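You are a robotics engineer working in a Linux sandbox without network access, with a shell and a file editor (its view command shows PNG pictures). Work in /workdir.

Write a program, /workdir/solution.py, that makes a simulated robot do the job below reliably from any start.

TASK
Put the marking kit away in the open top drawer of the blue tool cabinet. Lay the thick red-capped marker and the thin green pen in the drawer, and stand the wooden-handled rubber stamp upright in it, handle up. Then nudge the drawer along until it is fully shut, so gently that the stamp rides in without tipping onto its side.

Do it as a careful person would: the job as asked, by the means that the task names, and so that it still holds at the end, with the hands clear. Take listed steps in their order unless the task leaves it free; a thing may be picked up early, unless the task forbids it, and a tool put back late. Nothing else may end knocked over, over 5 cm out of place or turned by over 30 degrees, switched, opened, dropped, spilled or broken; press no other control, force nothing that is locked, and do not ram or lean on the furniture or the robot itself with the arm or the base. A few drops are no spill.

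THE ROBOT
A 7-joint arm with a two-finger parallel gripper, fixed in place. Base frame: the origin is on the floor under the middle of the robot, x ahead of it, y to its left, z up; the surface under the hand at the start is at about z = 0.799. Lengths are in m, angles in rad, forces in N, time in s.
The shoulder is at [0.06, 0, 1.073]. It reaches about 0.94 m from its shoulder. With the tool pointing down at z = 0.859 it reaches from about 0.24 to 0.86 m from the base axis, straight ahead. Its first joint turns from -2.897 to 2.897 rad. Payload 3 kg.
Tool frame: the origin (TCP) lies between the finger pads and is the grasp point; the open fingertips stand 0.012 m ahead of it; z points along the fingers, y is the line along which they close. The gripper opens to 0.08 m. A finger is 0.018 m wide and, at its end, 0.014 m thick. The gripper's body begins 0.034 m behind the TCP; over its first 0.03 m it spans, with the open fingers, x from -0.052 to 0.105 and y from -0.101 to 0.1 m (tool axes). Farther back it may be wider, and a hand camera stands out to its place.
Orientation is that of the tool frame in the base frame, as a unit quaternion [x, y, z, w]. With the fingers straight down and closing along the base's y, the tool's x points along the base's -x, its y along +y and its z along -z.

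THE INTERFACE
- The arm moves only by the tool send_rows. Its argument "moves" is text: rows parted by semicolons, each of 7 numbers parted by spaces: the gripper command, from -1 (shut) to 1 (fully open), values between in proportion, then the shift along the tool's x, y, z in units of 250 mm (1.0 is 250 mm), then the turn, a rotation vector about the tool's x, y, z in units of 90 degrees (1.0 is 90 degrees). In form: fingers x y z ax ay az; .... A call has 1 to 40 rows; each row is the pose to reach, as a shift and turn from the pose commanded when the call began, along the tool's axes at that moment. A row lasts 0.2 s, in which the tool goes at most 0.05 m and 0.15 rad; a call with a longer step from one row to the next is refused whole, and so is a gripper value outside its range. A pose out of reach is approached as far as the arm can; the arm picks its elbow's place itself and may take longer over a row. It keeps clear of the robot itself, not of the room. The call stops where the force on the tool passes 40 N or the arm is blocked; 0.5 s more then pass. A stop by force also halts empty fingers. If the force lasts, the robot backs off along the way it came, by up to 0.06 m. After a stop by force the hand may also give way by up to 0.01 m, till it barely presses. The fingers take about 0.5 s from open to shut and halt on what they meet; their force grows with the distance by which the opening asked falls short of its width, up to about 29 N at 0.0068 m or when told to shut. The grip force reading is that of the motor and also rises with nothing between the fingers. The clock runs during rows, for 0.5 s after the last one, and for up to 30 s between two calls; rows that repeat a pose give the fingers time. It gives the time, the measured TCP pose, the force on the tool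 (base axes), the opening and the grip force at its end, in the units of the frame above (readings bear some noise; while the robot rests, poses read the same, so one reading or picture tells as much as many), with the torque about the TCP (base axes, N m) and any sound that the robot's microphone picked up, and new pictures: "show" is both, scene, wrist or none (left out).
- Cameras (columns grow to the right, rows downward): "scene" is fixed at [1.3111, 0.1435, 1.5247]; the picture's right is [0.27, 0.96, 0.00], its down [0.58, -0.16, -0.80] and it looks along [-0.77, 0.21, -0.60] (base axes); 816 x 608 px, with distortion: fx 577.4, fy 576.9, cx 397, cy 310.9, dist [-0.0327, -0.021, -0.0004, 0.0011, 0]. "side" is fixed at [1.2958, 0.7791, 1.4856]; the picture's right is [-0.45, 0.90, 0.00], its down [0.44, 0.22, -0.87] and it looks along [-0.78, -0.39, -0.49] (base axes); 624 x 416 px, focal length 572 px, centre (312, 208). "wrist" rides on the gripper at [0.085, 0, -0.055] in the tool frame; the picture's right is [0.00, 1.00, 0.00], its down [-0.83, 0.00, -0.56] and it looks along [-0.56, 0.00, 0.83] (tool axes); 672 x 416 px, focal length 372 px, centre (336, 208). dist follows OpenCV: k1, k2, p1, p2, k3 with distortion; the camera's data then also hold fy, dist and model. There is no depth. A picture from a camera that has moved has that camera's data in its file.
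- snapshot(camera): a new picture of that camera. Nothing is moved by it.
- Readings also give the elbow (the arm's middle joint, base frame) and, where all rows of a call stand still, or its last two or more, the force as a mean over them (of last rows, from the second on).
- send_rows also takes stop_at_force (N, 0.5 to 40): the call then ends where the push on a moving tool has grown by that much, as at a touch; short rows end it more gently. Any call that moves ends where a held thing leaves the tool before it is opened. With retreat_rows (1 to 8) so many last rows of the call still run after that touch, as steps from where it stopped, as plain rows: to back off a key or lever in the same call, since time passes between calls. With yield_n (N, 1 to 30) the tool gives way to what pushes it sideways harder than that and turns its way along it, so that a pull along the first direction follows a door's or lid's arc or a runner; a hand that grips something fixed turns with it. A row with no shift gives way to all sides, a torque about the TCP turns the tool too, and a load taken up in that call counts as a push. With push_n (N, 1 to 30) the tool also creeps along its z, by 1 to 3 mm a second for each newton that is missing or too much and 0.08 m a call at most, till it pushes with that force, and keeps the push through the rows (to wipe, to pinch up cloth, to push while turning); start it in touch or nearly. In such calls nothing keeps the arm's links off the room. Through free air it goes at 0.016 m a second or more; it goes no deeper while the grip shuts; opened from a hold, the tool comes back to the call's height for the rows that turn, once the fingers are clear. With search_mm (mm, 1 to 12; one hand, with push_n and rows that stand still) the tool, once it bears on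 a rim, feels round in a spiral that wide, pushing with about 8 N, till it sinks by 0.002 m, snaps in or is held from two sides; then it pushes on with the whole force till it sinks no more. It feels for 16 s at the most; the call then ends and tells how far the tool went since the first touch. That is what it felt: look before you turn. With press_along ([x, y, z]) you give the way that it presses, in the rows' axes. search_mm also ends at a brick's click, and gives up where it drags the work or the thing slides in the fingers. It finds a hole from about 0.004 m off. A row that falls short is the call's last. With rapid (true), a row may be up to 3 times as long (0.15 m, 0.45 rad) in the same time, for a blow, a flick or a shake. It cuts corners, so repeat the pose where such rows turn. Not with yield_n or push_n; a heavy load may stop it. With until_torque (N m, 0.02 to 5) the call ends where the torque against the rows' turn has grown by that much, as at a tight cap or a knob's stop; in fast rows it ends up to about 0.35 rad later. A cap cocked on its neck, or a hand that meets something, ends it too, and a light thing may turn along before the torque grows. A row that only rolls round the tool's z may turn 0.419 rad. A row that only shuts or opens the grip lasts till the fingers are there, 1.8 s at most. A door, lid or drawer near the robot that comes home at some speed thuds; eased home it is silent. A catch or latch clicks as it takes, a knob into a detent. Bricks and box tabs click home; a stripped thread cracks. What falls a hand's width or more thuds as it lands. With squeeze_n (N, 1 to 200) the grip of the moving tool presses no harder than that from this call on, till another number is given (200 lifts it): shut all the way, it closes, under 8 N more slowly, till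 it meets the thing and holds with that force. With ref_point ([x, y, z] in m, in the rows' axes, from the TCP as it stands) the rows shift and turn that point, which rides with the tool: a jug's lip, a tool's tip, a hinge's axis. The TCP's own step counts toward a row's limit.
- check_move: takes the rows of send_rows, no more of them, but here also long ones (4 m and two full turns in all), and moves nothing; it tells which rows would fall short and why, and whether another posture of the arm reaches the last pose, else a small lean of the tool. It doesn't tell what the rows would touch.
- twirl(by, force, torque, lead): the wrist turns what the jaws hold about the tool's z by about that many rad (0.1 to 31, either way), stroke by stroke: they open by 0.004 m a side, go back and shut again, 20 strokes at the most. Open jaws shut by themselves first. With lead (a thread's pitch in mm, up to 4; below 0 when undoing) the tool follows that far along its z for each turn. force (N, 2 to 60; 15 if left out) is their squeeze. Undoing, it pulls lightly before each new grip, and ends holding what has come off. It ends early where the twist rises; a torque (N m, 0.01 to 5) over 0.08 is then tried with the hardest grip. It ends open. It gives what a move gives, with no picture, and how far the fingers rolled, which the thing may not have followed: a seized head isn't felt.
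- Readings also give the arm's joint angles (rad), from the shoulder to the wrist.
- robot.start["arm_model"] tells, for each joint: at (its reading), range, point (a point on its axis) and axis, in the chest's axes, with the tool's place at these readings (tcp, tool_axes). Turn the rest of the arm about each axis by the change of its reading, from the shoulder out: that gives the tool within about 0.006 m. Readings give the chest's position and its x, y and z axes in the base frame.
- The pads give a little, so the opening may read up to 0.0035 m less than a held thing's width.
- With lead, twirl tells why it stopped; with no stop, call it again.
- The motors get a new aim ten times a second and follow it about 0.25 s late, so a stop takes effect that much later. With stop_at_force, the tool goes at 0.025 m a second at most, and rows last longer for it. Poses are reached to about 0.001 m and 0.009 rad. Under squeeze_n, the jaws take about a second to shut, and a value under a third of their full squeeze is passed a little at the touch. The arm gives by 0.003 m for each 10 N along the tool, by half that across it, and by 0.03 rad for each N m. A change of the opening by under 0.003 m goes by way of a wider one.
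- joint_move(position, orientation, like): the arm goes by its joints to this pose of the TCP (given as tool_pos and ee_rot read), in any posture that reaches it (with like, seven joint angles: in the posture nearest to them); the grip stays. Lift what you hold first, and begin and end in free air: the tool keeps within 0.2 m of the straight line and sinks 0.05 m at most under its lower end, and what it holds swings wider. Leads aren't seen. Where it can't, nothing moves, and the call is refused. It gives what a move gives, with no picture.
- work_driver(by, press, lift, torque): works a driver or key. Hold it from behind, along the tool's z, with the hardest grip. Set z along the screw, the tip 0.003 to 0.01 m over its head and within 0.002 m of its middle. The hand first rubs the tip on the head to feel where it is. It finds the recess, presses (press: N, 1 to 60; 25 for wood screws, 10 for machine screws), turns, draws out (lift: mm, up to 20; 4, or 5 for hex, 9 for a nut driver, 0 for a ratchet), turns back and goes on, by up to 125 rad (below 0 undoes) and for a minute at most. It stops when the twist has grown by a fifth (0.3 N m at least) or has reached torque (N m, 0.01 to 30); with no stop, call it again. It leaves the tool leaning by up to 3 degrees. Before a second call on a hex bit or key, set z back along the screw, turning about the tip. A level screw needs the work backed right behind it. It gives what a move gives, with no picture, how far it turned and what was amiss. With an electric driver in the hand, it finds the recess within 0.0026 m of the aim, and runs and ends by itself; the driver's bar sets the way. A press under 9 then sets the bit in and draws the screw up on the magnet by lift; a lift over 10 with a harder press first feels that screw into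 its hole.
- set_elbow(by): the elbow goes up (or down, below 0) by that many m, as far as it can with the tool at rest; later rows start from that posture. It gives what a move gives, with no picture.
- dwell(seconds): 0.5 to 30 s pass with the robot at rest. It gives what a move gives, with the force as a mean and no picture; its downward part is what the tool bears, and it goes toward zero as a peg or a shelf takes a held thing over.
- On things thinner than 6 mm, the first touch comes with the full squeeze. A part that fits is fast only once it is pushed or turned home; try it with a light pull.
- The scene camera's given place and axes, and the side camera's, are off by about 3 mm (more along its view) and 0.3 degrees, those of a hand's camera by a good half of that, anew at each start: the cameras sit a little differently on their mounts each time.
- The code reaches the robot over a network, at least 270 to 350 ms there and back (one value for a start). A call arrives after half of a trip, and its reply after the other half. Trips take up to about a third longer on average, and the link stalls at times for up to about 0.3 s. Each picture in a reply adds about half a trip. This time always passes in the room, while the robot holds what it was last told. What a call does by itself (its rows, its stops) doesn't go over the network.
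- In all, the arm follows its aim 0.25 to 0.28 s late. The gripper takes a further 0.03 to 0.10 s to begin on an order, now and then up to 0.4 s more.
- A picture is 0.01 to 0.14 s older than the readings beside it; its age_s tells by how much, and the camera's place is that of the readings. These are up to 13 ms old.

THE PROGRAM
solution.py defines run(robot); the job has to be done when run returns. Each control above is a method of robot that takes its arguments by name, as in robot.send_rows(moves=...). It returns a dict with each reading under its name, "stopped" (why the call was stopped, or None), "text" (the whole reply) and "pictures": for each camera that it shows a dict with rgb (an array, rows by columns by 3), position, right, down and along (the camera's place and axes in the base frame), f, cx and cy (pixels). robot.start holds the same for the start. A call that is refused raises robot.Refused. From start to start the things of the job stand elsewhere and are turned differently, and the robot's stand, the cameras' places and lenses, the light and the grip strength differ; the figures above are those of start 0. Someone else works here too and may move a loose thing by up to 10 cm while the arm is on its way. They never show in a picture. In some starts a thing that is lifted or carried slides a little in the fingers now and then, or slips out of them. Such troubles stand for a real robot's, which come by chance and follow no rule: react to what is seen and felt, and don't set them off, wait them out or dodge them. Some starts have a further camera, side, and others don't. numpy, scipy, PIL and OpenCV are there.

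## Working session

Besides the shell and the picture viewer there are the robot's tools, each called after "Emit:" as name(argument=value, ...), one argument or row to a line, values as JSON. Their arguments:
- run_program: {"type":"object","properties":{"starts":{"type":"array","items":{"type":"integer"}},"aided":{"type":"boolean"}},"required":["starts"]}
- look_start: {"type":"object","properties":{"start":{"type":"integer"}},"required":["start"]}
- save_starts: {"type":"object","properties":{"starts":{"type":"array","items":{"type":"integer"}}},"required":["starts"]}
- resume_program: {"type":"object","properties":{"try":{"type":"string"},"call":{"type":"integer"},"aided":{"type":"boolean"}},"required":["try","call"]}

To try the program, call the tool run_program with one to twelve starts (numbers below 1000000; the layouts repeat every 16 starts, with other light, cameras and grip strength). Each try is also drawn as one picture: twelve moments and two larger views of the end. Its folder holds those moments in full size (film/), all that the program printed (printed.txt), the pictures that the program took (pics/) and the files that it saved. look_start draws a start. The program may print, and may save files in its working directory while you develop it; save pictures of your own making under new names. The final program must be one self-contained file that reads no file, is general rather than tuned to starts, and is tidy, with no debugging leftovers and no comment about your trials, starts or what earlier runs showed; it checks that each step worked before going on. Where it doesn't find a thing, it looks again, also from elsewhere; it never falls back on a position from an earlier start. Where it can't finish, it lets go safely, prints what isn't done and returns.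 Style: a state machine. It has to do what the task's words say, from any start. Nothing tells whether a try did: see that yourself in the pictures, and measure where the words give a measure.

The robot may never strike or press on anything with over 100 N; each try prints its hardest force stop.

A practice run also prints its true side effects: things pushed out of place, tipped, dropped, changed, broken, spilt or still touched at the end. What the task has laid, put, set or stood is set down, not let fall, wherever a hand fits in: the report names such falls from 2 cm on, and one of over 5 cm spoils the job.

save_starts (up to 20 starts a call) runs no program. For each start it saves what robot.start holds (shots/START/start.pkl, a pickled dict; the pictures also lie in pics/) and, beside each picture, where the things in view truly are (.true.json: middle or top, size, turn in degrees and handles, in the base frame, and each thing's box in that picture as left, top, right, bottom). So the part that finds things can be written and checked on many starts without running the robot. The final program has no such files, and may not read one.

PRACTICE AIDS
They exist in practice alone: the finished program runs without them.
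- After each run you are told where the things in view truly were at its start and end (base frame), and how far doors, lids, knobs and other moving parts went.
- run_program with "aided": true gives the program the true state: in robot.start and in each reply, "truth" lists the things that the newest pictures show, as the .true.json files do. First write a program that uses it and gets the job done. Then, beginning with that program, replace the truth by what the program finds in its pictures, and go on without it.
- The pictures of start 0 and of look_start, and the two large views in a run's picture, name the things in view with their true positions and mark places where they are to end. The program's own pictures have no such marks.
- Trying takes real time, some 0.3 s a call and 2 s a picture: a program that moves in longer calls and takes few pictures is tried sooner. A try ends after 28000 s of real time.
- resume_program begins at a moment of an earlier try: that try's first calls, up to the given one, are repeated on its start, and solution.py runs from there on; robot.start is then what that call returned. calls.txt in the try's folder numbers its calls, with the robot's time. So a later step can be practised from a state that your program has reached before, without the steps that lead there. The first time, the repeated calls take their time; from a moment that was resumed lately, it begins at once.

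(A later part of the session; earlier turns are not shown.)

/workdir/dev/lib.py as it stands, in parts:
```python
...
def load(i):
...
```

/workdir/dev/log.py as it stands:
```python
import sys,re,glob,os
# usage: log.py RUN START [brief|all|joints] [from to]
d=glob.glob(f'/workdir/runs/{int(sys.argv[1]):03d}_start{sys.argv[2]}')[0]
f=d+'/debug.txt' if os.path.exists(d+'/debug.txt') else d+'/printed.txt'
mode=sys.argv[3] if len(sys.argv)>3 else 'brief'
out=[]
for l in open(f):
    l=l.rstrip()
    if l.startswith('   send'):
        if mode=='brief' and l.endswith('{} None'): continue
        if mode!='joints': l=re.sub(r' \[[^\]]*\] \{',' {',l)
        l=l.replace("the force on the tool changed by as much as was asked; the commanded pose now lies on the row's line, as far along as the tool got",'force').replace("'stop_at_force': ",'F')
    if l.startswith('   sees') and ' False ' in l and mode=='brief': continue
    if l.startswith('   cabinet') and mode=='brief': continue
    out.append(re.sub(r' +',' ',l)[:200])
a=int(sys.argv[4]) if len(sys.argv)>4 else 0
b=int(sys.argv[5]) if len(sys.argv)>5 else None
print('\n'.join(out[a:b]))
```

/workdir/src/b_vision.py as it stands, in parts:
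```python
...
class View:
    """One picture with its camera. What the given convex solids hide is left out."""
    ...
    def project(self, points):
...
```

View /workdir/runs/007_start27/film.png

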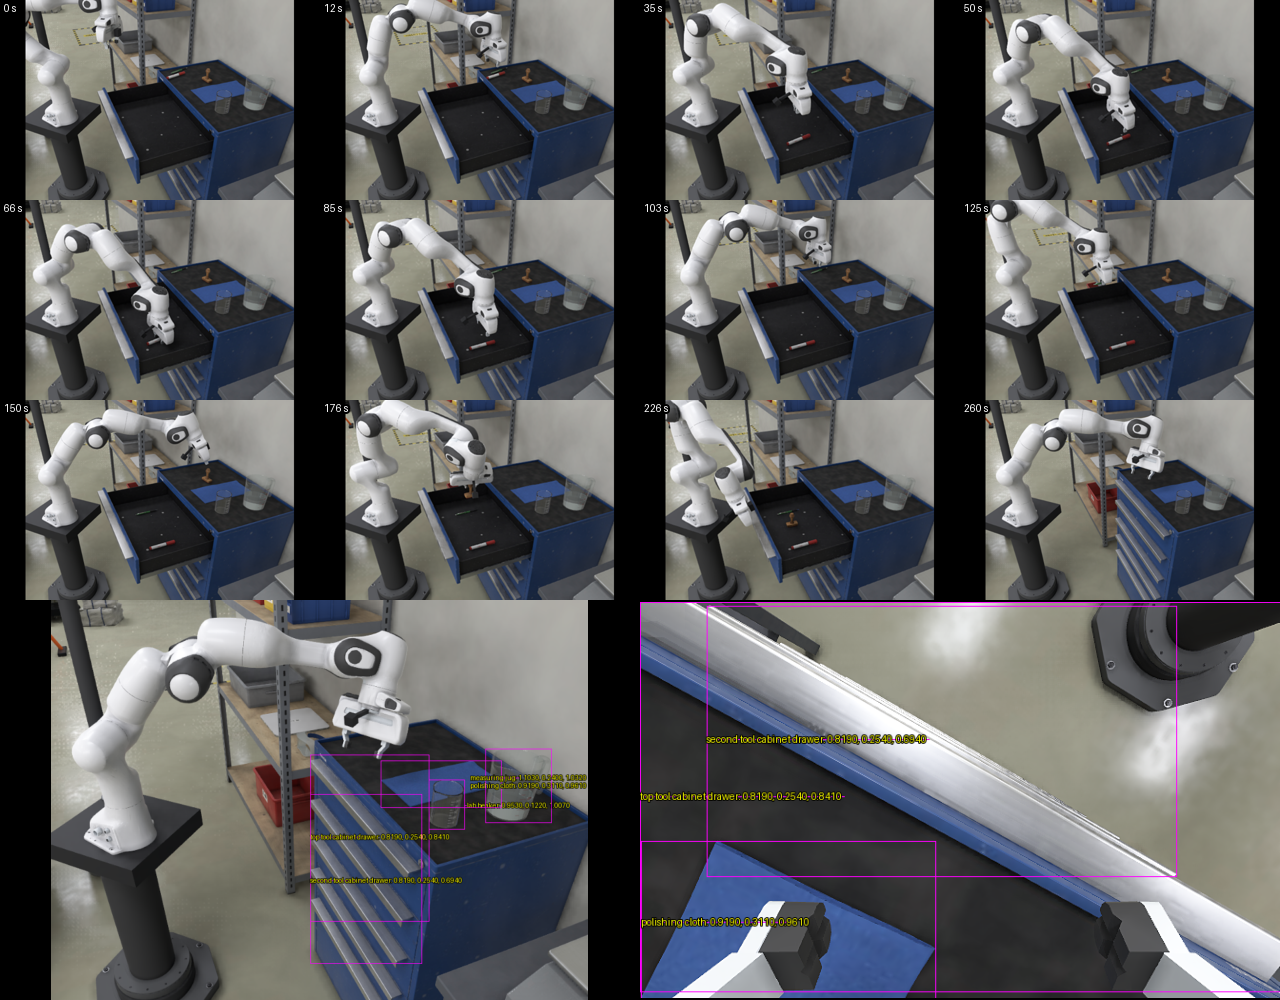

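```bash
cd /workdir && ls runs/007_start27 runs/007_start27/film; ls runs/007_start27/pics | tail -8; python3 dev/log.py 7 25 | cut -c1-190
```

```text
runs/007_start27:
calls.txt
debug.txt
film
film.png
pics
printed.txt
solution.py

runs/007_start27/film:
00_0s.png
01_12s.png
02_35s.png
03_50s.png
04_66s.png
05_85s.png
06_103s.png
07_125s.png
08_150s.png
09_176s.png
10_226s.png
11_260s.png
116_wrist.json
116_wrist.png
123_wrist.json
123_wrist.png
127_wrist.json
127_wrist.png
143_wrist.json
143_wrist.png
LOCATE #0
SURVEY #0
 sees marker True top 0 [0.284 0.7562 0.969 ] -85 0.5 [0.97 1. ]
 sees pen True top 0 [0.3342 0.5161 0.965 ] -167 0.52 [0.91 1. ]
 sees stamp True top 0 [0.2479 0.8933 1.024 ] 142 0.54 [0.9 1. ]
CHOOSE #3
APPROACH #3 marker>drawer0
 send #6 22.9 set_elbow [0.2847, 0.739, 1.0631] [0.4, 0.0, -0.2] 0.0799 0.1 {'by': 0.020125761627667105} None
 sees marker True top 0 [0.2849 0.7553 0.969 ] -84 0.15 [0.98 1. ]
 sees stamp True top 0 [0.2479 0.8933 1.024 ] 142 0.54 [0.83 0.82]
CHOOSE #8
GRIP #8 marker>drawer0
 grip [ 0.285 0.752 0.974 1.67 -0. -0.145] 0.039 [-0.003 0. 0.006]
 sees marker True top 0 [0.2849 0.7553 0.969 ] -84 0.11 [0.97 1. ]
 sees stamp True top 0 [0.2479 0.8933 1.024 ] 142 0.54 [0.83 0.38]
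 send #14 33.6 10 [0.2862, 0.7507, 0.9834] [0.3, -0.5, 0.0] 0.0392 0.1 {F5} None
 sees marker True top 0 [0.2849 0.7553 0.969 ] -84 0.08 [0.98 0.99]
 send #16 37.3 11 [0.2845, 0.7522, 0.9734] [0.6, -0.4, -0.2] 0.0392 0.2 {F3} stopped in row 11: force
CARRY #18 marker>drawer0
SET_DOWN #21 marker>drawer0
 send #22 59.2 30 [0.5517, 0.3458, 0.8137] [-0.1, 0.0, -0.1] 0.0159 31.4 {F3} stopped in row 18: force
 sees marker True drawer 0 [0.5517 0.3499 0.808 ] -90 0.16 [0.97 0.97]
CHOOSE #27
APPROACH #27 pen>drawer0
 sees marker True drawer 0 [0.5533 0.3438 0.808 ] -91 0.45 [0.91 1. ]
 sees pen True top 0 [0.3342 0.5161 0.965 ] -167 0.52 [0.86 0.81]
CHOOSE #32
GRIP #32 pen>drawer0
 grip [ 0.381 0.527 0.973 0.235 -0. 0. ] 0.022 [ 0.048 -0. 0.008]
 sees marker True drawer 0 [0.5533 0.3429 0.808 ] -91 0.42 [0.9 1. ]
 sees pen True top 0 [0.3342 0.5161 0.965 ] -167 0.52 [0.87 0.79]
 send #37 87.7 10 [0.3813, 0.5274, 0.9816] [0.2, 0.4, -1.0] 0.0219 0.0 {F5} None
 sees marker True drawer 0 [0.5533 0.3419 0.808 ] -91 0.4 [0.92 0.86]
 sees pen True top 0 [0.3358 0.5178 0.965 ] -166 0.09 [0.95 0.87]
 send #39 91.1 10 [0.3801, 0.5273, 0.9724] [-0.5, -0.1, 1.2] 0.022 0.5 {F3} stopped in row 10: force
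CARRY #41 pen>drawer0
PRINT carry: the pen is no longer in the fingers
RECOVER #41
 sees marker True drawer 0 [0.5533 0.3438 0.808 ] -91 0.48 [0.92 1. ]
 sees pen True top 0 [0.3355 0.524 0.965 ] -167 0.2 [0.96 0.84]
CHOOSE #48
APPROACH #48 pen>drawer0
 sees marker True drawer 0 [0.5533 0.3438 0.808 ] -91 0.46 [0.91 1. ]
 sees pen True top 0 [0.3355 0.524 0.965 ] -167 0.2 [0.95 0.81]
CHOOSE #51
GRIP #51 pen>drawer0
 grip [ 0.382 0.535 0.973 0.235 -0. 0. ] 0.022 [ 0.048 -0. 0.008]
 sees marker True drawer 0 [0.5533 0.3419 0.808 ] -91 0.43 [0.92 0.98]
 sees pen True top 0 [0.3355 0.524 0.965 ] -167 0.2 [0.95 0.8 ]
 send #56 117.0 10 [0.3815, 0.5349, 0.9803] [-0.1, 0.1, -0.6] 0.0221 0.1 {F5} None
 sees marker True drawer 0 [0.5533 0.3419 0.808 ] -91 0.43 [0.92 0.78]
 sees pen True top 0 [0.3365 0.5242 0.965 ] -167 0.09 [0.95 0.86]
 send #58 120.6 9 [0.3814, 0.5351, 0.9724] [0.1, 0.2, 1.0] 0.0221 0.1 {F3} stopped in row 9: force
CARRY #60 pen>drawer0
SET_DOWN #63 pen>drawer0
 send #64 138.0 29 [0.2654, 0.3934, 0.8109] [-0.3, -1.4, 2.4] 0.0109 32.2 {F3} stopped in row 19: force
 sees pen True drawer 0 [0.2537 0.3477 0.804 ] -104 0.3 [0.95 0.82]
CHOOSE #69
APPROACH #69 stamp>drawer0
 sees stamp True top 0 [0.2457 0.8937 1.024 ] 144 0.2 [0.98 1. ]
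CHOOSE #74
GRIP #74 stamp>drawer0
 grip [ 0.247 0.896 1.022 4.264 -0. 0.873] 0.066 [-0. 0. -0.003]
 sees stamp True top 0 [0.246 0.8941 1.024 ] 144 0.16 [0.97 1. ]
 send #80 170.8 10 [0.2449, 0.8894, 1.0268] [0.4, 0.1, -0.5] 0.0662 0.0 {F5} None
 sees stamp True top 0 [0.246 0.8941 1.024 ] 145 0.14 [0.96 1. ]
 send #82 173.9 7 [0.2465, 0.8963, 1.0226] [0.1, 0.0, -0.2] 0.0662 0.0 {F3} None
CARRY #84 stamp>drawer0
SET_DOWN #88 stamp>drawer0
 held fit (array([-0.007 , 0. , -0.0038]), array([-0.07, 0.15, -0.1 ]), array([1. , 0.36])) [1. 0.42]
CARRY #89 stamp>drawer0
 send #90 203.7 7 [0.4001, 0.3179, 1.0004] [-0.1, 0.0, 0.5] 0.0 24.3 {} stopped in row 7: the held thing left the tool; the commanded pose is now the measured one
PRINT carry: the move was stopped in row 7: the held thing left the tool; the commanded pose is now the measured one
RECOVER #90
 sees pen True drawer 0 [0.2549 0.3473 0.804 ] -105 0.42 [0.97 1. ]
CHOOSE #97
SEARCH #97 stamp
 sees marker True drawer 0 [0.5531 0.3519 0.808 ] -90 0.28 [0.95 0.99]
 sees stamp True drawer 0 [0.4806 0.2266 0.863 ] 144 0.24 [0.75 1. ]
CHOOSE #102
APPROACH #102 stamp>drawer0
 sees marker True drawer 0 [0.5531 0.3519 0.808 ] -90 0.28 [0.95 0.68]
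 sees stamp True drawer 2 [0.4944 0.2182 0.8125] 145 0.2 [0.83 1. ]
CHOOSE #107
CHOOSE #107
SEARCH #107 stamp
 sees marker True drawer 0 [0.5526 0.3489 0.808 ] -90 0.28 [0.97 1. ]
 sees pen True drawer 0 [0.2549 0.3473 0.804 ] -105 0.42 [0.95 0.82]
 sees stamp True drawer 0 [0.4776 0.2308 0.863 ] 146 0.24 [0.73 1. ]
CHOOSE #111
APPROACH #111 stamp>drawer0
 sees marker True drawer 0 [0.5526 0.3489 0.808 ] -90 0.28 [0.96 0.51]
 sees stamp True drawer 0 [0.4721 0.2335 0.863 ] 144 0.2 [0.72 1. ]
CHOOSE #114
GRIP #114 stamp>drawer0
 grip [ 0.473 0.232 0.86 2.169 -0. 0.436] 0.066 [-0. 0. -0.003]
 sees marker True drawer 0 [0.5526 0.3489 0.808 ] -90 0.28 [0.94 0.81]
 sees stamp True drawer 2 [0.4924 0.2201 0.8125] 146 0.17 [0.92 1. ]
 send #121 252.1 10 [0.4705, 0.2363, 0.8686] [0.0, 0.0, 0.4] 0.0659 0.1 {F5} None
 sees marker True drawer 0 [0.5526 0.3489 0.808 ] -90 0.28 [0.93 0.57]
 sees stamp True drawer 2 [0.4932 0.2196 0.8125] 147 0.14 [0.93 1. ]
 send #123 255.4 8 [0.4733, 0.2319, 0.86] [0.2, -0.3, -0.2] 0.0659 0.0 {F3} None
PRINT grip: the fingers did not close on the stamp
RECOVER #124
 sees marker True drawer 0 [0.5526 0.3489 0.808 ] -90 0.28 [0.94 0.73]
 sees stamp True drawer 2 [0.4984 0.2299 0.8125] 155 0.23 [0.86 1. ]
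CHOOSE #131
CHOOSE #131
SEARCH #131 stamp
 sees marker True drawer 0 [0.5521 0.3479 0.808 ] -90 0.28 [0.97 1. ]
 sees pen True drawer 0 [0.2549 0.3473 0.804 ] -105 0.42 [0.95 0.85]
 sees stamp True drawer 0 [0.4783 0.2379 0.863 ] 152 0.24 [0.73 1. ]
CHOOSE #137
APPROACH #137 stamp>drawer0
 sees marker True drawer 0 [0.5521 0.3479 0.808 ] -90 0.28 [0.97 0.72]
CHOOSE #140
GRIP #140 stamp>drawer0
 grip [ 0.478 0.237 0.86 1.077 -0. 0.436] 0.066 [-0. -0. -0.003]
 sees marker True drawer 0 [0.5521 0.3479 0.808 ] -90 0.28 [1. 0.31]
 send #145 292.9 10 [0.479, 0.2385, 0.8681] [-0.8, 0.8, -0.1] 0.0662 0.0 {F5} None
 sees stamp True drawer 1 [0.4997 0.2295 0.8125] 57 0.15 [0.83 1. ]
PRINT grip: the stamp is not where it was
RECOVER #146
 sees marker True drawer 0 [0.5521 0.3479 0.808 ] -90 0.28 [0.97 0.76]
 sees stamp True drawer 1 [0.5011 0.2287 0.8125] 62 0.25 [0.75 1. ]
CHOOSE #152
APPROACH #152 stamp>drawer1
 sees marker True drawer 0 [0.5521 0.3479 0.808 ] -90 0.28 [0.95 0.81]
CHOOSE #157
GRIP #157 stamp>drawer1
 grip [ 0.465 0.274 0.814 1.083 -0. 0.291] 0.043 [ 0.021 -0.053 0.008]
 send #163 322.9 10 [0.4655, 0.2761, 0.821] [-0.3, -0.6, 0.0] 0.0431 0.1 {F5} None
 sees stamp True drawer 1 [0.5019 0.2269 0.8125] 50 0.1 [0.71 0.93]
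 send #165 326.4 9 [0.4653, 0.274, 0.8132] [-0.5, -0.8, 1.0] 0.0431 0.0 {F3} stopped in row 9: force
PRINT grip: the fingers did not close on the stamp
RECOVER #166
 sees marker True drawer 0 [0.5521 0.3479 0.808 ] -90 0.28 [0.95 0.85]
CHOOSE #173
APPROACH #173 stamp>drawer1
 sees marker True drawer 0 [0.5521 0.3479 0.808 ] -90 0.28 [0.95 0.54]
CHOOSE #177
GRIP #177 stamp>drawer1
 grip [0.446 0.246 0.82 0.873 0.182 0.291] 0.043 [-0.024 -0.053 0.011]
 send #182 355.7 11 [0.4497, 0.2621, 0.8674] [0.1, 0.3, 2.9] 0.0427 0.8 {F5} stopped in row 2: force
PRINT grip: the hand met something on the way down
RECOVER #182
 sees marker True drawer 0 [0.5531 0.3489 0.808 ] -90 0.29 [0.97 1. ]
CHOOSE #188
APPROACH #188 stamp>drawer1
 sees marker True drawer 0 [0.5526 0.3489 0.808 ] -90 0.2 [0.96 0.95]
 sees stamp True drawer 1 [0.4993 0.2284 0.8125] 65 0.17 [0.75 1. ]
CHOOSE #193
GRIP #193 stamp>drawer1
 grip [ 0.46 0.273 0.819 4.269 -0.182 -0.145] 0.043 [-0.022 0.052 0.02 ]
 send #202 400.3 10 [0.4599, 0.2755, 0.8276] [0.0, -0.5, 0.3] 0.0431 0.1 {F5} None
 send #204 403.7 10 [0.4601, 0.2734, 0.8186] [0.2, 0.3, -0.9] 0.0431 0.0 {F3} stopped in row 10: force
PRINT grip: the fingers did not close on the stamp
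RECOVER #205
CHOOSE #212
SEARCH #212 stamp
 sees marker True drawer 0 [0.5511 0.3478 0.808 ] -90 0.26 [0.96 1. ]
 sees pen True drawer 0 [0.2549 0.3473 0.804 ] -105 0.42 [0.96 0.4 ]
 sees stamp True drawer 2 [0.4978 0.2053 0.8125] 138 0.24 [0.86 1. ]
CHOOSE #218
PRINT there is no way to grip the stamp
CHOOSE #218
GIVE_UP #218
PRINT Not done: the stamp is not put away; the drawer is not shut.
```

View /workdir/runs/007_start25/film.png

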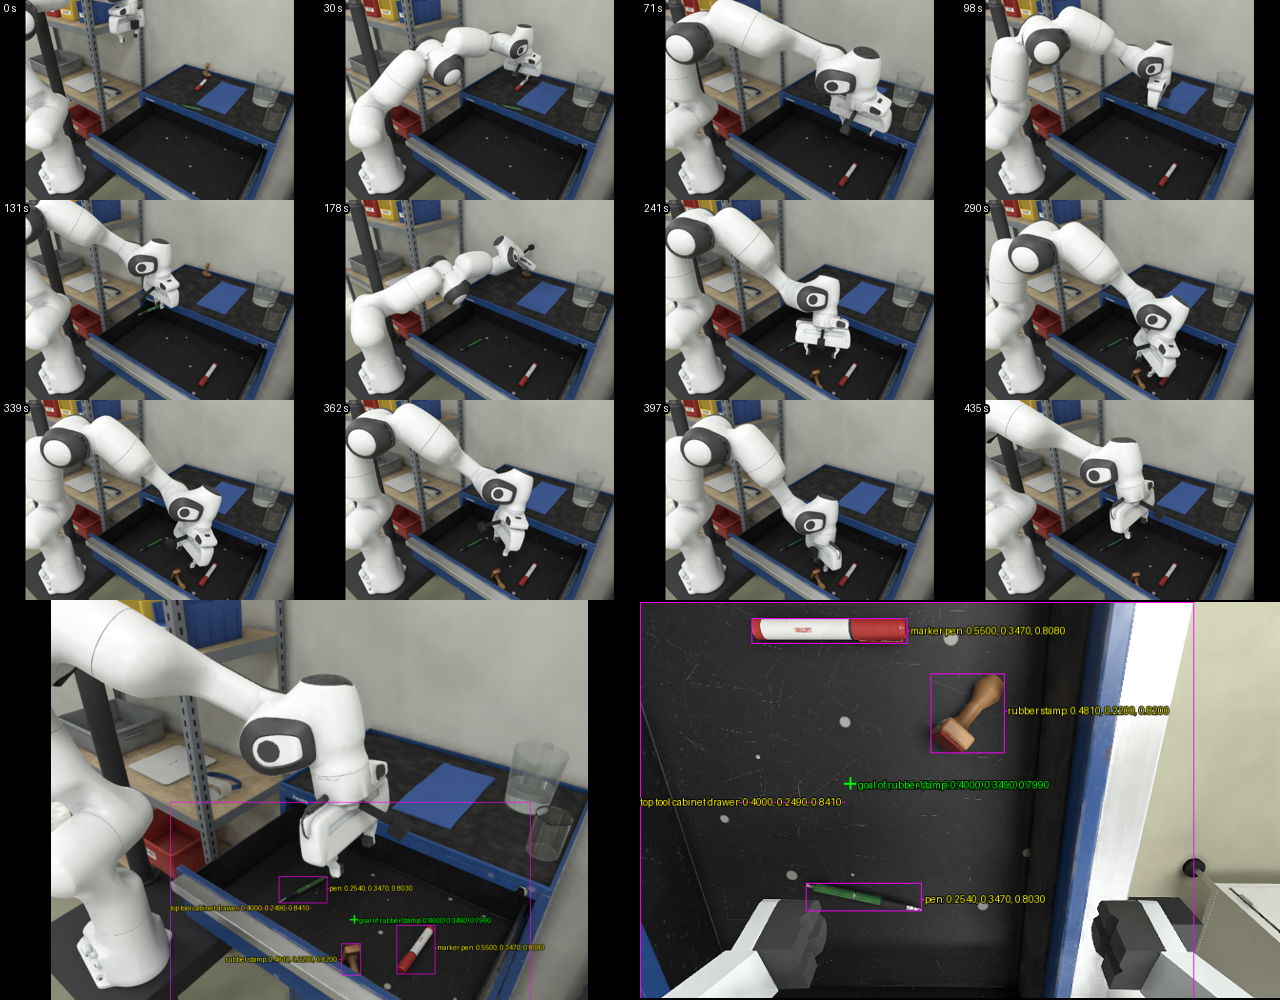

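```bash
cd /workdir && ls runs/007_start25/pics | grep wrist.png | tr '\n' ' '; cat dev/t_draw.py; cat runs/007_start25/pics/$(ls runs/007_start25/pics | grep wrist.json | tail -1); head -30 runs/007_start25/calls.txt | cut -c1-150; python3 dev/log.py 7 22 | cut -c1-200
```

```text
000_wrist.png 005_wrist.png 010_wrist.png 016_wrist.png 019_wrist.png 036_wrist.png 042_wrist.png 047_wrist.png 050_wrist.png 061_wrist.png 065_wrist.png 069_wrist.png 072_wrist.png 088_wrist.png 093_wrist.png 098_wrist.png 101_wrist.png 112_wrist.png 119_wrist.png 124_wrist.png 130_wrist.png 133_wrist.png 137_wrist.png 143_wrist.png 146_wrist.png 154_wrist.png 160_wrist.png 164_wrist.png 168_wrist.png 171_wrist.png 175_wrist.png 181_wrist.png 186_wrist.png 189_wrist.png 197_wrist.png 202_wrist.png 206_wrist.png 212_wrist.png 218_wrist.png 227_wrist.png 230_wrist.png 237_wrist.png 243_wrist.png import sys,time; sys.path.insert(0,'/workdir/dev')
from lib import load, cabframe
exec(''.join(open(f'/workdir/src/{n}.py').read() for n in ['a_head','b_vision','c_plan']))
ims=[]
for i in map(int,sys.argv[1:]):
    s,T=load(i); tool=Frame(np.array(s['tool_pos']),Rotation.from_quat(s['ee_rot']).as_matrix())
    hid=[tool.outward(corners([(min(sp)-0.002,max(sp)+0.002) for sp in b])) for b in finger_boxes(0.08)]
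    v=View(s['pictures']['wrist'],hid); c=Cabinet.find([View(p) for p in s['pictures'].values()]); c.opening=.36
    im=(s['pictures']['wrist']['rgb'][...,::-1]*(0.5+0.5*v.clear[...,None])).astype(np.uint8).copy()
    for sh in KIT:
        f=find_thing(v,sh,c)
        if f:
            print(i,sh.name,np.round(match(v,sh,f.frame),2))
            for _,pts in sh.parts: cv2.polylines(im,[cv2.convexHull(v.project(f.frame.outward(pts))[0].astype(np.int32))],True,(0,255,255))
    ims.append(im)
cv2.imwrite('/workdir/dev/o.jpg',np.hstack(ims))
{"position": [0.5369, 0.2291, 1.057], "right": [0.0018, -1.0, -0.004], "down": [-0.9268, -0.0032, 0.3756], "along": [-0.3756, 0.0031, -0.9268], "f": 371.9, "cx": 336.0, "cy": 208.0, "age_s": 0.039}1 6.9 s send_rows
2 12.5 s send_rows
3 12.8 s snapshot
4 20.1 s send_rows
5 21.3 s send_rows
6 22.9 s set_elbow
7 23.1 s snapshot
8 23.9 s snapshot
9 25.6 s send_rows
10 27.4 s send_rows
11 29.4 s send_rows
12 29.7 s snapshot
13 30.4 s snapshot
14 33.6 s send_rows
15 33.9 s snapshot
16 37.3 s send_rows
17 40.5 s send_rows
18 42.3 s send_rows
19 44.8 s send_rows
20 50.9 s send_rows
21 54.9 s send_rows
22 59.2 s send_rows
23 61.2 s send_rows
24 63.4 s send_rows
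25 65.4 s send_rows
26 67.1 s send_rows
27 67.4 s snapshot
28 71.2 s send_rows
29 75.9 s send_rows
30 77.1 s send_rows
LOCATE #0
SURVEY #0
 sees marker True top 0 [0.1995 0.6414 0.969 ] -73 0.49 [0.97 1. ]
 sees pen True top 0 [0.1799 0.8155 0.965 ] -92 0.54 [0.95 1. ]
 sees stamp True top 0 [0.2391 0.8713 1.024 ] 3 0.53 [0.98 1. ]
CHOOSE #3
APPROACH #3 marker>drawer0
 sees marker True top 0 [0.1989 0.6392 0.969 ] -72 0.16 [0.97 1. ]
 sees pen True top 0 [0.1789 0.8146 0.965 ] -92 0.32 [0.87 0.85]
CHOOSE #6
GRIP #6 marker>drawer0
 grip [ 0.2 0.636 0.973 1.89 -0. 0. ] 0.039 [-0.003 0. 0.004]
 sees marker True top 0 [0.1986 0.6391 0.969 ] -73 0.11 [0.96 1. ]
 send #12 30.9 10 [0.199, 0.6359, 0.981] [-0.2, -0.2, -0.1] 0.0391 0.0 {F5} None
 sees marker True top 0 [0.1991 0.6392 0.969 ] -73 0.08 [0.97 0.93]
 send #14 34.6 10 [0.2, 0.6368, 0.9725] [0.6, 0.0, 0.3] 0.0391 0.0 {F3} stopped in row 10: force
CARRY #16 marker>drawer0
SET_DOWN #19 marker>drawer0
 send #20 54.7 30 [0.6014, 0.3659, 0.8112] [-0.5, -0.1, -0.2] 0.0157 38.1 {F3} stopped in row 20: force
 sees marker True drawer 0 [0.6019 0.3685 0.808 ] -90 0.17 [0.96 1. ]
CHOOSE #25
APPROACH #25 pen>drawer0
 sees pen True top 0 [0.1789 0.8146 0.965 ] -92 0.19 [0.89 1. ]
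 sees stamp True top 0 [0.2392 0.8708 1.024 ] 3 0.22 [0.9 0.91]
CHOOSE #30
GRIP #30 pen>drawer0
 grip [ 0.179 0.812 0.975 1.541 -0. -0.291] 0.032 [-0. -0. 0.011]
 sees pen True top 0 [0.1784 0.8146 0.965 ] -92 0.16 [0.85 1. ]
 send #35 83.0 10 [0.1784, 0.8094, 0.9831] [0.0, 0.9, -0.1] 0.0317 0.0 {F5} None
 sees pen True top 0 [0.1789 0.8146 0.965 ] -92 0.13 [0.77 1. ]
 send #37 86.8 10 [0.1797, 0.811, 0.9742] [-0.7, -0.1, -0.5] 0.0317 0.0 {F3} stopped in row 10: force
CARRY #39 pen>drawer0
 send #41 95.3 23 [0.1946, 0.7463, 1.0156] [1.0, -0.2, 0.2] 0.0001 29.1 {} stopped in row 10: the held thing left the tool; the commanded pose is now the measured one
PRINT carry: the move was stopped in row 10: the held thing left the tool; the commanded pose is now the measured one
RECOVER #41
 sees pen True top 0 [0.1838 0.7985 0.965 ] -86 0.25 [0.9 1. ]
 sees stamp True top 0 [0.2392 0.8693 1.024 ] -1 0.28 [0.91 1. ]
CHOOSE #48
APPROACH #48 pen>drawer0
 sees pen True top 0 [0.1833 0.7985 0.965 ] -86 0.2 [0.9 1. ]
 sees stamp True top 0 [0.239 0.8713 1.024 ] 3 0.22 [0.93 0.9 ]
CHOOSE #51
GRIP #51 pen>drawer0
 grip [ 0.184 0.787 0.974 1.646 -0. -0.145] 0.032 [-0.01 0. 0.011]
 sees pen True top 0 [0.1833 0.7985 0.965 ] -86 0.16 [0.88 1. ]
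 send #56 118.5 10 [0.1844, 0.7846, 0.9818] [0.3, -0.2, 0.0] 0.032 0.1 {F5} None
 sees pen True top 0 [0.1833 0.7985 0.965 ] -86 0.14 [0.81 1. ]
 send #58 122.1 10 [0.1843, 0.7875, 0.9737] [-0.8, 0.3, -0.1] 0.032 0.2 {F3} stopped in row 10: force
CARRY #60 pen>drawer0
 send #62 132.4 22 [0.2364, 0.6137, 1.016] [0.0, -0.6, 1.8] 0.0 28.5 {} stopped in row 18: the held thing left the tool; the commanded pose is now the measured one
PRINT carry: the move was stopped in row 18: the held thing left the tool; the commanded pose is now the measured one
RECOVER #62
 sees pen True top 0 [0.2112 0.6773 0.965 ] -43 0.26 [0.92 1. ]
 sees stamp True top 0 [0.239 0.8713 1.024 ] 3 0.22 [0.91 0.48]
CHOOSE #69
APPROACH #69 pen>drawer0
 sees pen True top 0 [0.2109 0.6769 0.965 ] -43 0.19 [0.93 1. ]
 sees stamp True top 0 [0.239 0.8713 1.024 ] 3 0.22 [0.89 0.41]
CHOOSE #72
GRIP #72 pen>drawer0
 grip [ 0.211 0.677 0.973 2.398 -0. 0. ] 0.032 [0. 0. 0.008]
 sees pen True top 0 [0.2106 0.6765 0.965 ] -43 0.15 [0.92 1. ]
 send #77 156.1 10 [0.2108, 0.6774, 0.9821] [-0.3, 0.2, 0.0] 0.032 0.0 {F5} None
 sees pen True top 0 [0.2098 0.6772 0.965 ] -43 0.13 [0.91 0.95]
 send #79 160.0 11 [0.211, 0.6765, 0.9725] [-0.7, -0.8, -0.5] 0.032 0.0 {F3} stopped in row 11: force
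CARRY #81 pen>drawer0
SET_DOWN #84 pen>drawer0
 send #85 177.8 30 [0.3019, 0.3956, 0.8111] [-0.1, 0.4, 0.2] 0.009 24.2 {F3} stopped in row 20: force
 sees pen True drawer 0 [0.2999 0.3969 0.804 ] -90 0.2 [0.93 1. ]
CHOOSE #90
APPROACH #90 stamp>drawer0
 send #94 201.5 set_elbow [0.2214, 0.8187, 1.0908] [-2.0, 0.0, 0.9] 0.0801 0.1 {'by': 0.020656628986181813} None
 sees stamp True top 0 [0.238 0.8723 1.024 ] 3 0.2 [0.99 1. ]
CHOOSE #96
GRIP #96 stamp>drawer0
 grip [ 0.239 0.874 1.022 4.423 -0. 0.698] 0.066 [-0. 0. -0.003]
 sees stamp True top 0 [0.239 0.8718 1.024 ] 3 0.16 [0.99 1. ]
 send #101 211.6 10 [0.2368, 0.869, 1.0285] [0.7, 0.5, -0.1] 0.0659 0.1 {F5} None
 sees stamp True top 0 [0.239 0.8718 1.024 ] 3 0.14 [0.96 1. ]
 send #103 215.0 8 [0.239, 0.8741, 1.0218] [0.0, -0.5, 0.7] 0.0659 0.1 {F3} None
CARRY #105 stamp>drawer0
SET_DOWN #108 stamp>drawer0
 held fit (array([-0.004 , 0. , -0.0067]), array([0.01, 0.16, 0. ]), array([0.98, 0.41])) [1. 0.52]
CARRY #109 stamp>drawer0
SET_DOWN #111 stamp>drawer0
 held fit (array([0.006, 0. , 0.006]), array([-0.02, -0.18, 0. ]), array([1. , 0.52])) [0.97 0.42]
CARRY #112 stamp>drawer0
 send #113 239.1 8 [0.4613, 0.3639, 0.9999] [-0.3, 0.0, -0.8] 0.0002 29.6 {} stopped in row 8: the held thing left the tool; the commanded pose is now the measured one
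PRINT carry: the move was stopped in row 8: the held thing left the tool; the commanded pose is now the measured one
RECOVER #113
 sees marker True drawer 0 [0.6039 0.3705 0.808 ] -90 0.4 [0.95 1. ]
 sees pen True drawer 0 [0.3004 0.3949 0.804 ] -90 0.43 [0.96 1. ]
 sees stamp True drawer 0 [0.3889 0.2698 0.863 ] 43 0.38 [0.62 1. ]
CHOOSE #120
APPROACH #120 stamp>drawer0
 sees pen True drawer 0 [0.3004 0.3949 0.804 ] -90 0.43 [0.86 0.64]
 sees stamp True drawer 0 [0.3915 0.2728 0.863 ] 49 0.2 [0.72 1. ]
CHOOSE #124
GRIP #124 stamp>drawer0
 grip [ 0.391 0.271 0.86 1.212 -0. 0.524] 0.066 [-0. -0. -0.003]
 sees stamp True drawer 2 [0.3745 0.2562 0.8125] 46 0.17 [0.9 1. ]
 send #130 269.5 10 [0.3927, 0.275, 0.8677] [0.4, -0.2, 0.4] 0.066 0.2 {F5} None
 sees stamp True drawer 2 [0.3755 0.258 0.8125] 46 0.14 [0.94 0.94]
 send #132 272.5 7 [0.3913, 0.271, 0.8602] [-0.5, 0.2, 0.1] 0.066 0.0 {F3} None
PRINT grip: the fingers did not close on the stamp
RECOVER #133
 sees stamp True drawer 1 [0.369 0.2698 0.8125] -15 0.24 [0.91 1. ]
CHOOSE #140
APPROACH #140 stamp>drawer1
 sees pen True drawer 0 [0.3004 0.3949 0.804 ] -90 0.43 [0.89 0.49]
 sees stamp True drawer 1 [0.3714 0.2707 0.8125] -15 0.17 [0.91 1. ]
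CHOOSE #145
 cpu do_approach 4.6
GRIP #145 stamp>drawer1
 grip [ 0.362 0.328 0.815 2.887 -0. 0.436] 0.043 [0.02 0.053 0.012]
 sees stamp True drawer 1 [0.3712 0.2703 0.8125] -15 0.13 [0.88 1. ]
 send #151 315.9 9 [0.3596, 0.3302, 0.8227] [0.4, 0.5, 0.3] 0.0428 0.0 {F5} None
 sees stamp True drawer 1 [0.3712 0.2703 0.8125] -15 0.1 [0.87 1. ]
 send #153 319.9 10 [0.3611, 0.3285, 0.8136] [0.8, -0.3, 0.3] 0.0428 0.0 {F3} stopped in row 10: the force on the tool passed its limit at 40 N (the readings are from after the stop); the commanded po
CARRY #155 stamp>drawer1
SET_DOWN #159 stamp>drawer1
 send #160 351.9 29 [0.3999, 0.344, 0.8138] [-1.0, 0.6, -0.3] 0.0167 33.6 {F3} stopped in row 20: force
 sees pen True drawer 0 [0.3004 0.3949 0.804 ] -90 0.43 [0.86 0.87]
 sees stamp True drawer 1 [0.4554 0.3685 0.8125] 90 0.19 [0.9 1. ]
CHOOSE #165
APPROACH #165 stamp>drawer0
 sees stamp True drawer 1 [0.4534 0.3665 0.8125] 90 0.18 [0.9 1. ]
CHOOSE #170
GRIP #170 stamp>drawer0
 grip [ 0.455 0.366 0.815 -0. -0. 0.698] 0.054 [0. 0. 0.003]
 sees stamp True drawer 1 [0.4539 0.367 0.8125] 91 0.14 [0.9 1. ]
 send #176 383.4 10 [0.4601, 0.3657, 0.8209] [0.1, -0.6, 0.3] 0.0534 0.0 {F5} None
 sees stamp True drawer 1 [0.4539 0.3665 0.8125] 90 0.11 [0.89 1. ]
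 send #178 387.4 9 [0.4567, 0.3661, 0.8139] [0.5, -0.5, -0.1] 0.0534 0.1 {F3} stopped in row 9: force
CARRY #180 stamp>drawer0
 send #183 412.3 40 [0.4549, 0.3672, 1.0001] [-0.2, -0.4, 0.7] 0.0002 26.6 {} stopped in row 35: the held thing left the tool; the commanded pose is now the measured one heard: thud
PRINT carry: the move was stopped in row 35: the held thing left the tool; the commanded pose is now the measured one
RECOVER #183
CHOOSE #190
SEARCH #190 stamp
 sees marker True drawer 0 [0.6286 0.371 0.808 ] -89 0.26 [0.97 1. ]
 sees stamp True drawer 0 [0.6766 0.3334 0.863 ] 75 0.24 [0.95 1. ]
CHOOSE #195
APPROACH #195 stamp>drawer0
 sees marker True drawer 0 [0.6276 0.37 0.808 ] -89 0.24 [0.94 0.97]
 sees stamp True drawer 0 [0.6757 0.3336 0.863 ] 74 0.2 [0.97 1. ]
CHOOSE #200
GRIP #200 stamp>drawer0
 grip [ 0.676 0.334 0.86 2.868 -0. 0.175] 0.066 [-0. 0. -0.003]
 sees marker True drawer 0 [0.6276 0.37 0.808 ] -89 0.24 [0.91 0.56]
 sees stamp True drawer 0 [0.6757 0.3336 0.863 ] 74 0.16 [0.95 1. ]
 send #206 450.3 10 [0.674, 0.3333, 0.8694] [0.3, -0.1, 0.9] 0.066 0.1 {F5} None
 sees marker True drawer 0 [0.6276 0.37 0.808 ] -89 0.24 [0.84 0.39]
 sees stamp True drawer 0 [0.6754 0.3327 0.863 ] 74 0.13 [0.94 1. ]
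 send #208 453.9 9 [0.6769, 0.3337, 0.8592] [0.1, 0.0, -0.6] 0.066 0.2 {F3} None
CARRY #210 stamp>drawer0
SET_DOWN #213 stamp>drawer0
 held fit (array([0., 0., 0.]), array([-0.01, 0. , 0. ]), array([0.97, 0.76])) [0.97 0.76]
 send #215 473.5 30 [0.4539, 0.397, 0.8596] [0.0, -0.6, 0.5] 0.0255 35.2 {F3} stopped in row 20: force
 sees pen True drawer 0 [0.3001 0.3959 0.804 ] -91 0.32 [0.97 0.98]
 sees stamp True drawer 0 [0.453 0.3962 0.863 ] 76 0.22 [0.97 1. ]
CHOOSE #220
INSPECT #220
 sees marker True drawer 0 [0.6287 0.369 0.808 ] -90 0.54 [0.95 1. ]
 sees pen True drawer 0 [0.3004 0.3929 0.804 ] -90 0.51 [0.96 1. ]
 sees stamp True drawer 0 [0.4525 0.3963 0.863 ] 76 0.47 [0.98 1. ]
NUDGE #224
 send #228 508.1 29 [0.4547, 0.1428, 0.9211] [-1.6, -4.8, -0.1] 0.0 29.3 {F10} None
 send #229 521.9 40 [0.4532, 0.4634, 0.9188] [0.8, -1.2, 0.3] 0.0 29.4 {F10} None
 send #230 528.0 34 [0.4535, 0.491, 0.9188] [-0.1, 0.0, 0.2] 0.0 29.6 {F10} stopped in row 26: force heard: click
CONFIRM #232
 send #236 540.8 set_elbow [0.443, 0.5487, 1.0847] [-0.1, -0.5, -0.2] 0.0 29.2 {'by': 0.021859839206813003} None
 confirm felt 0.0 seen 0.001999999999999613
PRINT The kit is put away and the drawer is shut.
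```

View /workdir/runs/007_start22/film.png

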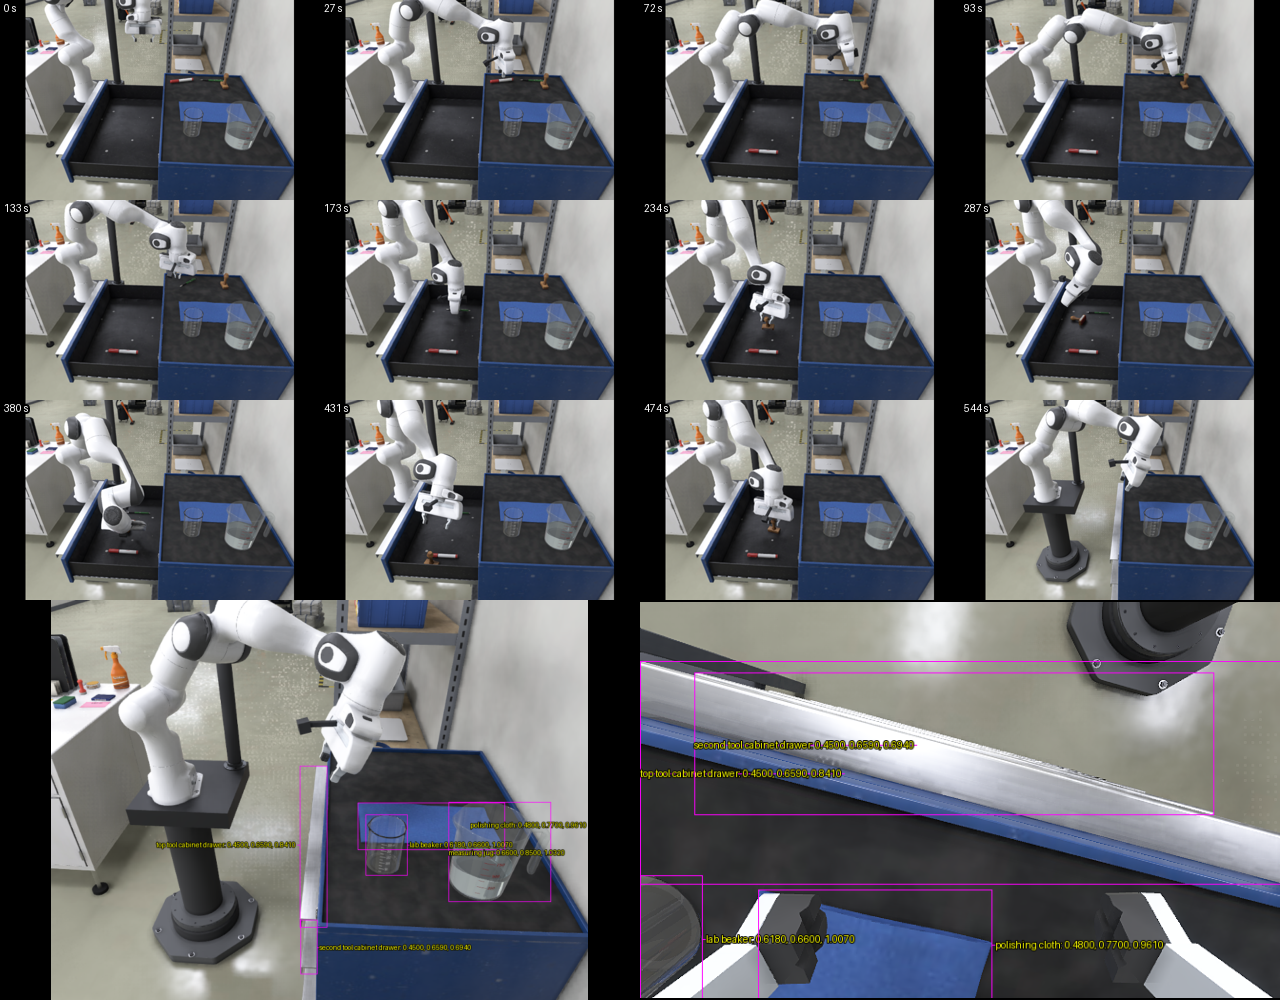

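```bash
cd /workdir && cat > dev/lib2.py <<'E'
import json,glob,cv2,numpy as np
from PIL import Image
def pic(run,start,n,cam='wrist'):
    d=f'/workdir/runs/{int(run):03d}_start{start}/pics/{int(n):03d}_{cam}'
    p=json.load(open(d+'.json')); p['rgb']=np.array(Image.open(d+'.png').convert('RGB')); return p
def pics(run,start,cam='wrist'):
    return sorted(int(f.split('/')[-1].split('_')[0]) for f in glob.glob(f'/workdir/runs/{int(run):03d}_start{start}/pics/*_{cam}.png'))
E
cat > dev/t_crop2.py <<'E'
# t_crop2.py RUN START x y z n1 n2 ... : crops round a point
import sys; sys.path.insert(0,'/workdir/dev')
from lib2 import *
exec(''.join(open(f'/workdir/src/{n}.py').read() for n in ['a_head','b_vision','c_plan']))
run,start=sys.argv[1:3]; P=np.array(sys.argv[3:6],float); tiles=[]
for n in sys.argv[6:]:
    p=pic(run,start,n); v=View(p); (u,w),d=v.project(P); r=int(0.06*372/d)
    M=np.array([[160/r,0,160-u*160/r],[0,160/r,160-w*160/r]])
    im=cv2.warpAffine(p['rgb'][...,::-1],M,(320,320),flags=cv2.INTER_CUBIC); cv2.putText(im,n,(3,15),0,.5,(0,255,255))
    cl=cv2.warpAffine((np.dstack([v.colour['label'],v.colour['wood'],v.colour['red']])*255).astype(np.uint8),M,(320,320))
    tiles.append(np.vstack([im,cl]))
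rows=[np.hstack(tiles[i:i+5]+[np.zeros((640,320,3),np.uint8)]*(5-len(tiles[i:i+5]))) for i in range(0,len(tiles),5)]
cv2.imwrite('/workdir/dev/o.jpg',np.vstack(rows))
E
python3 dev/t_crop2.py 7 25 0.481 0.222 0.82 130 133 137 143 146 160 168 181 202 243
```

```text
(no output)
```

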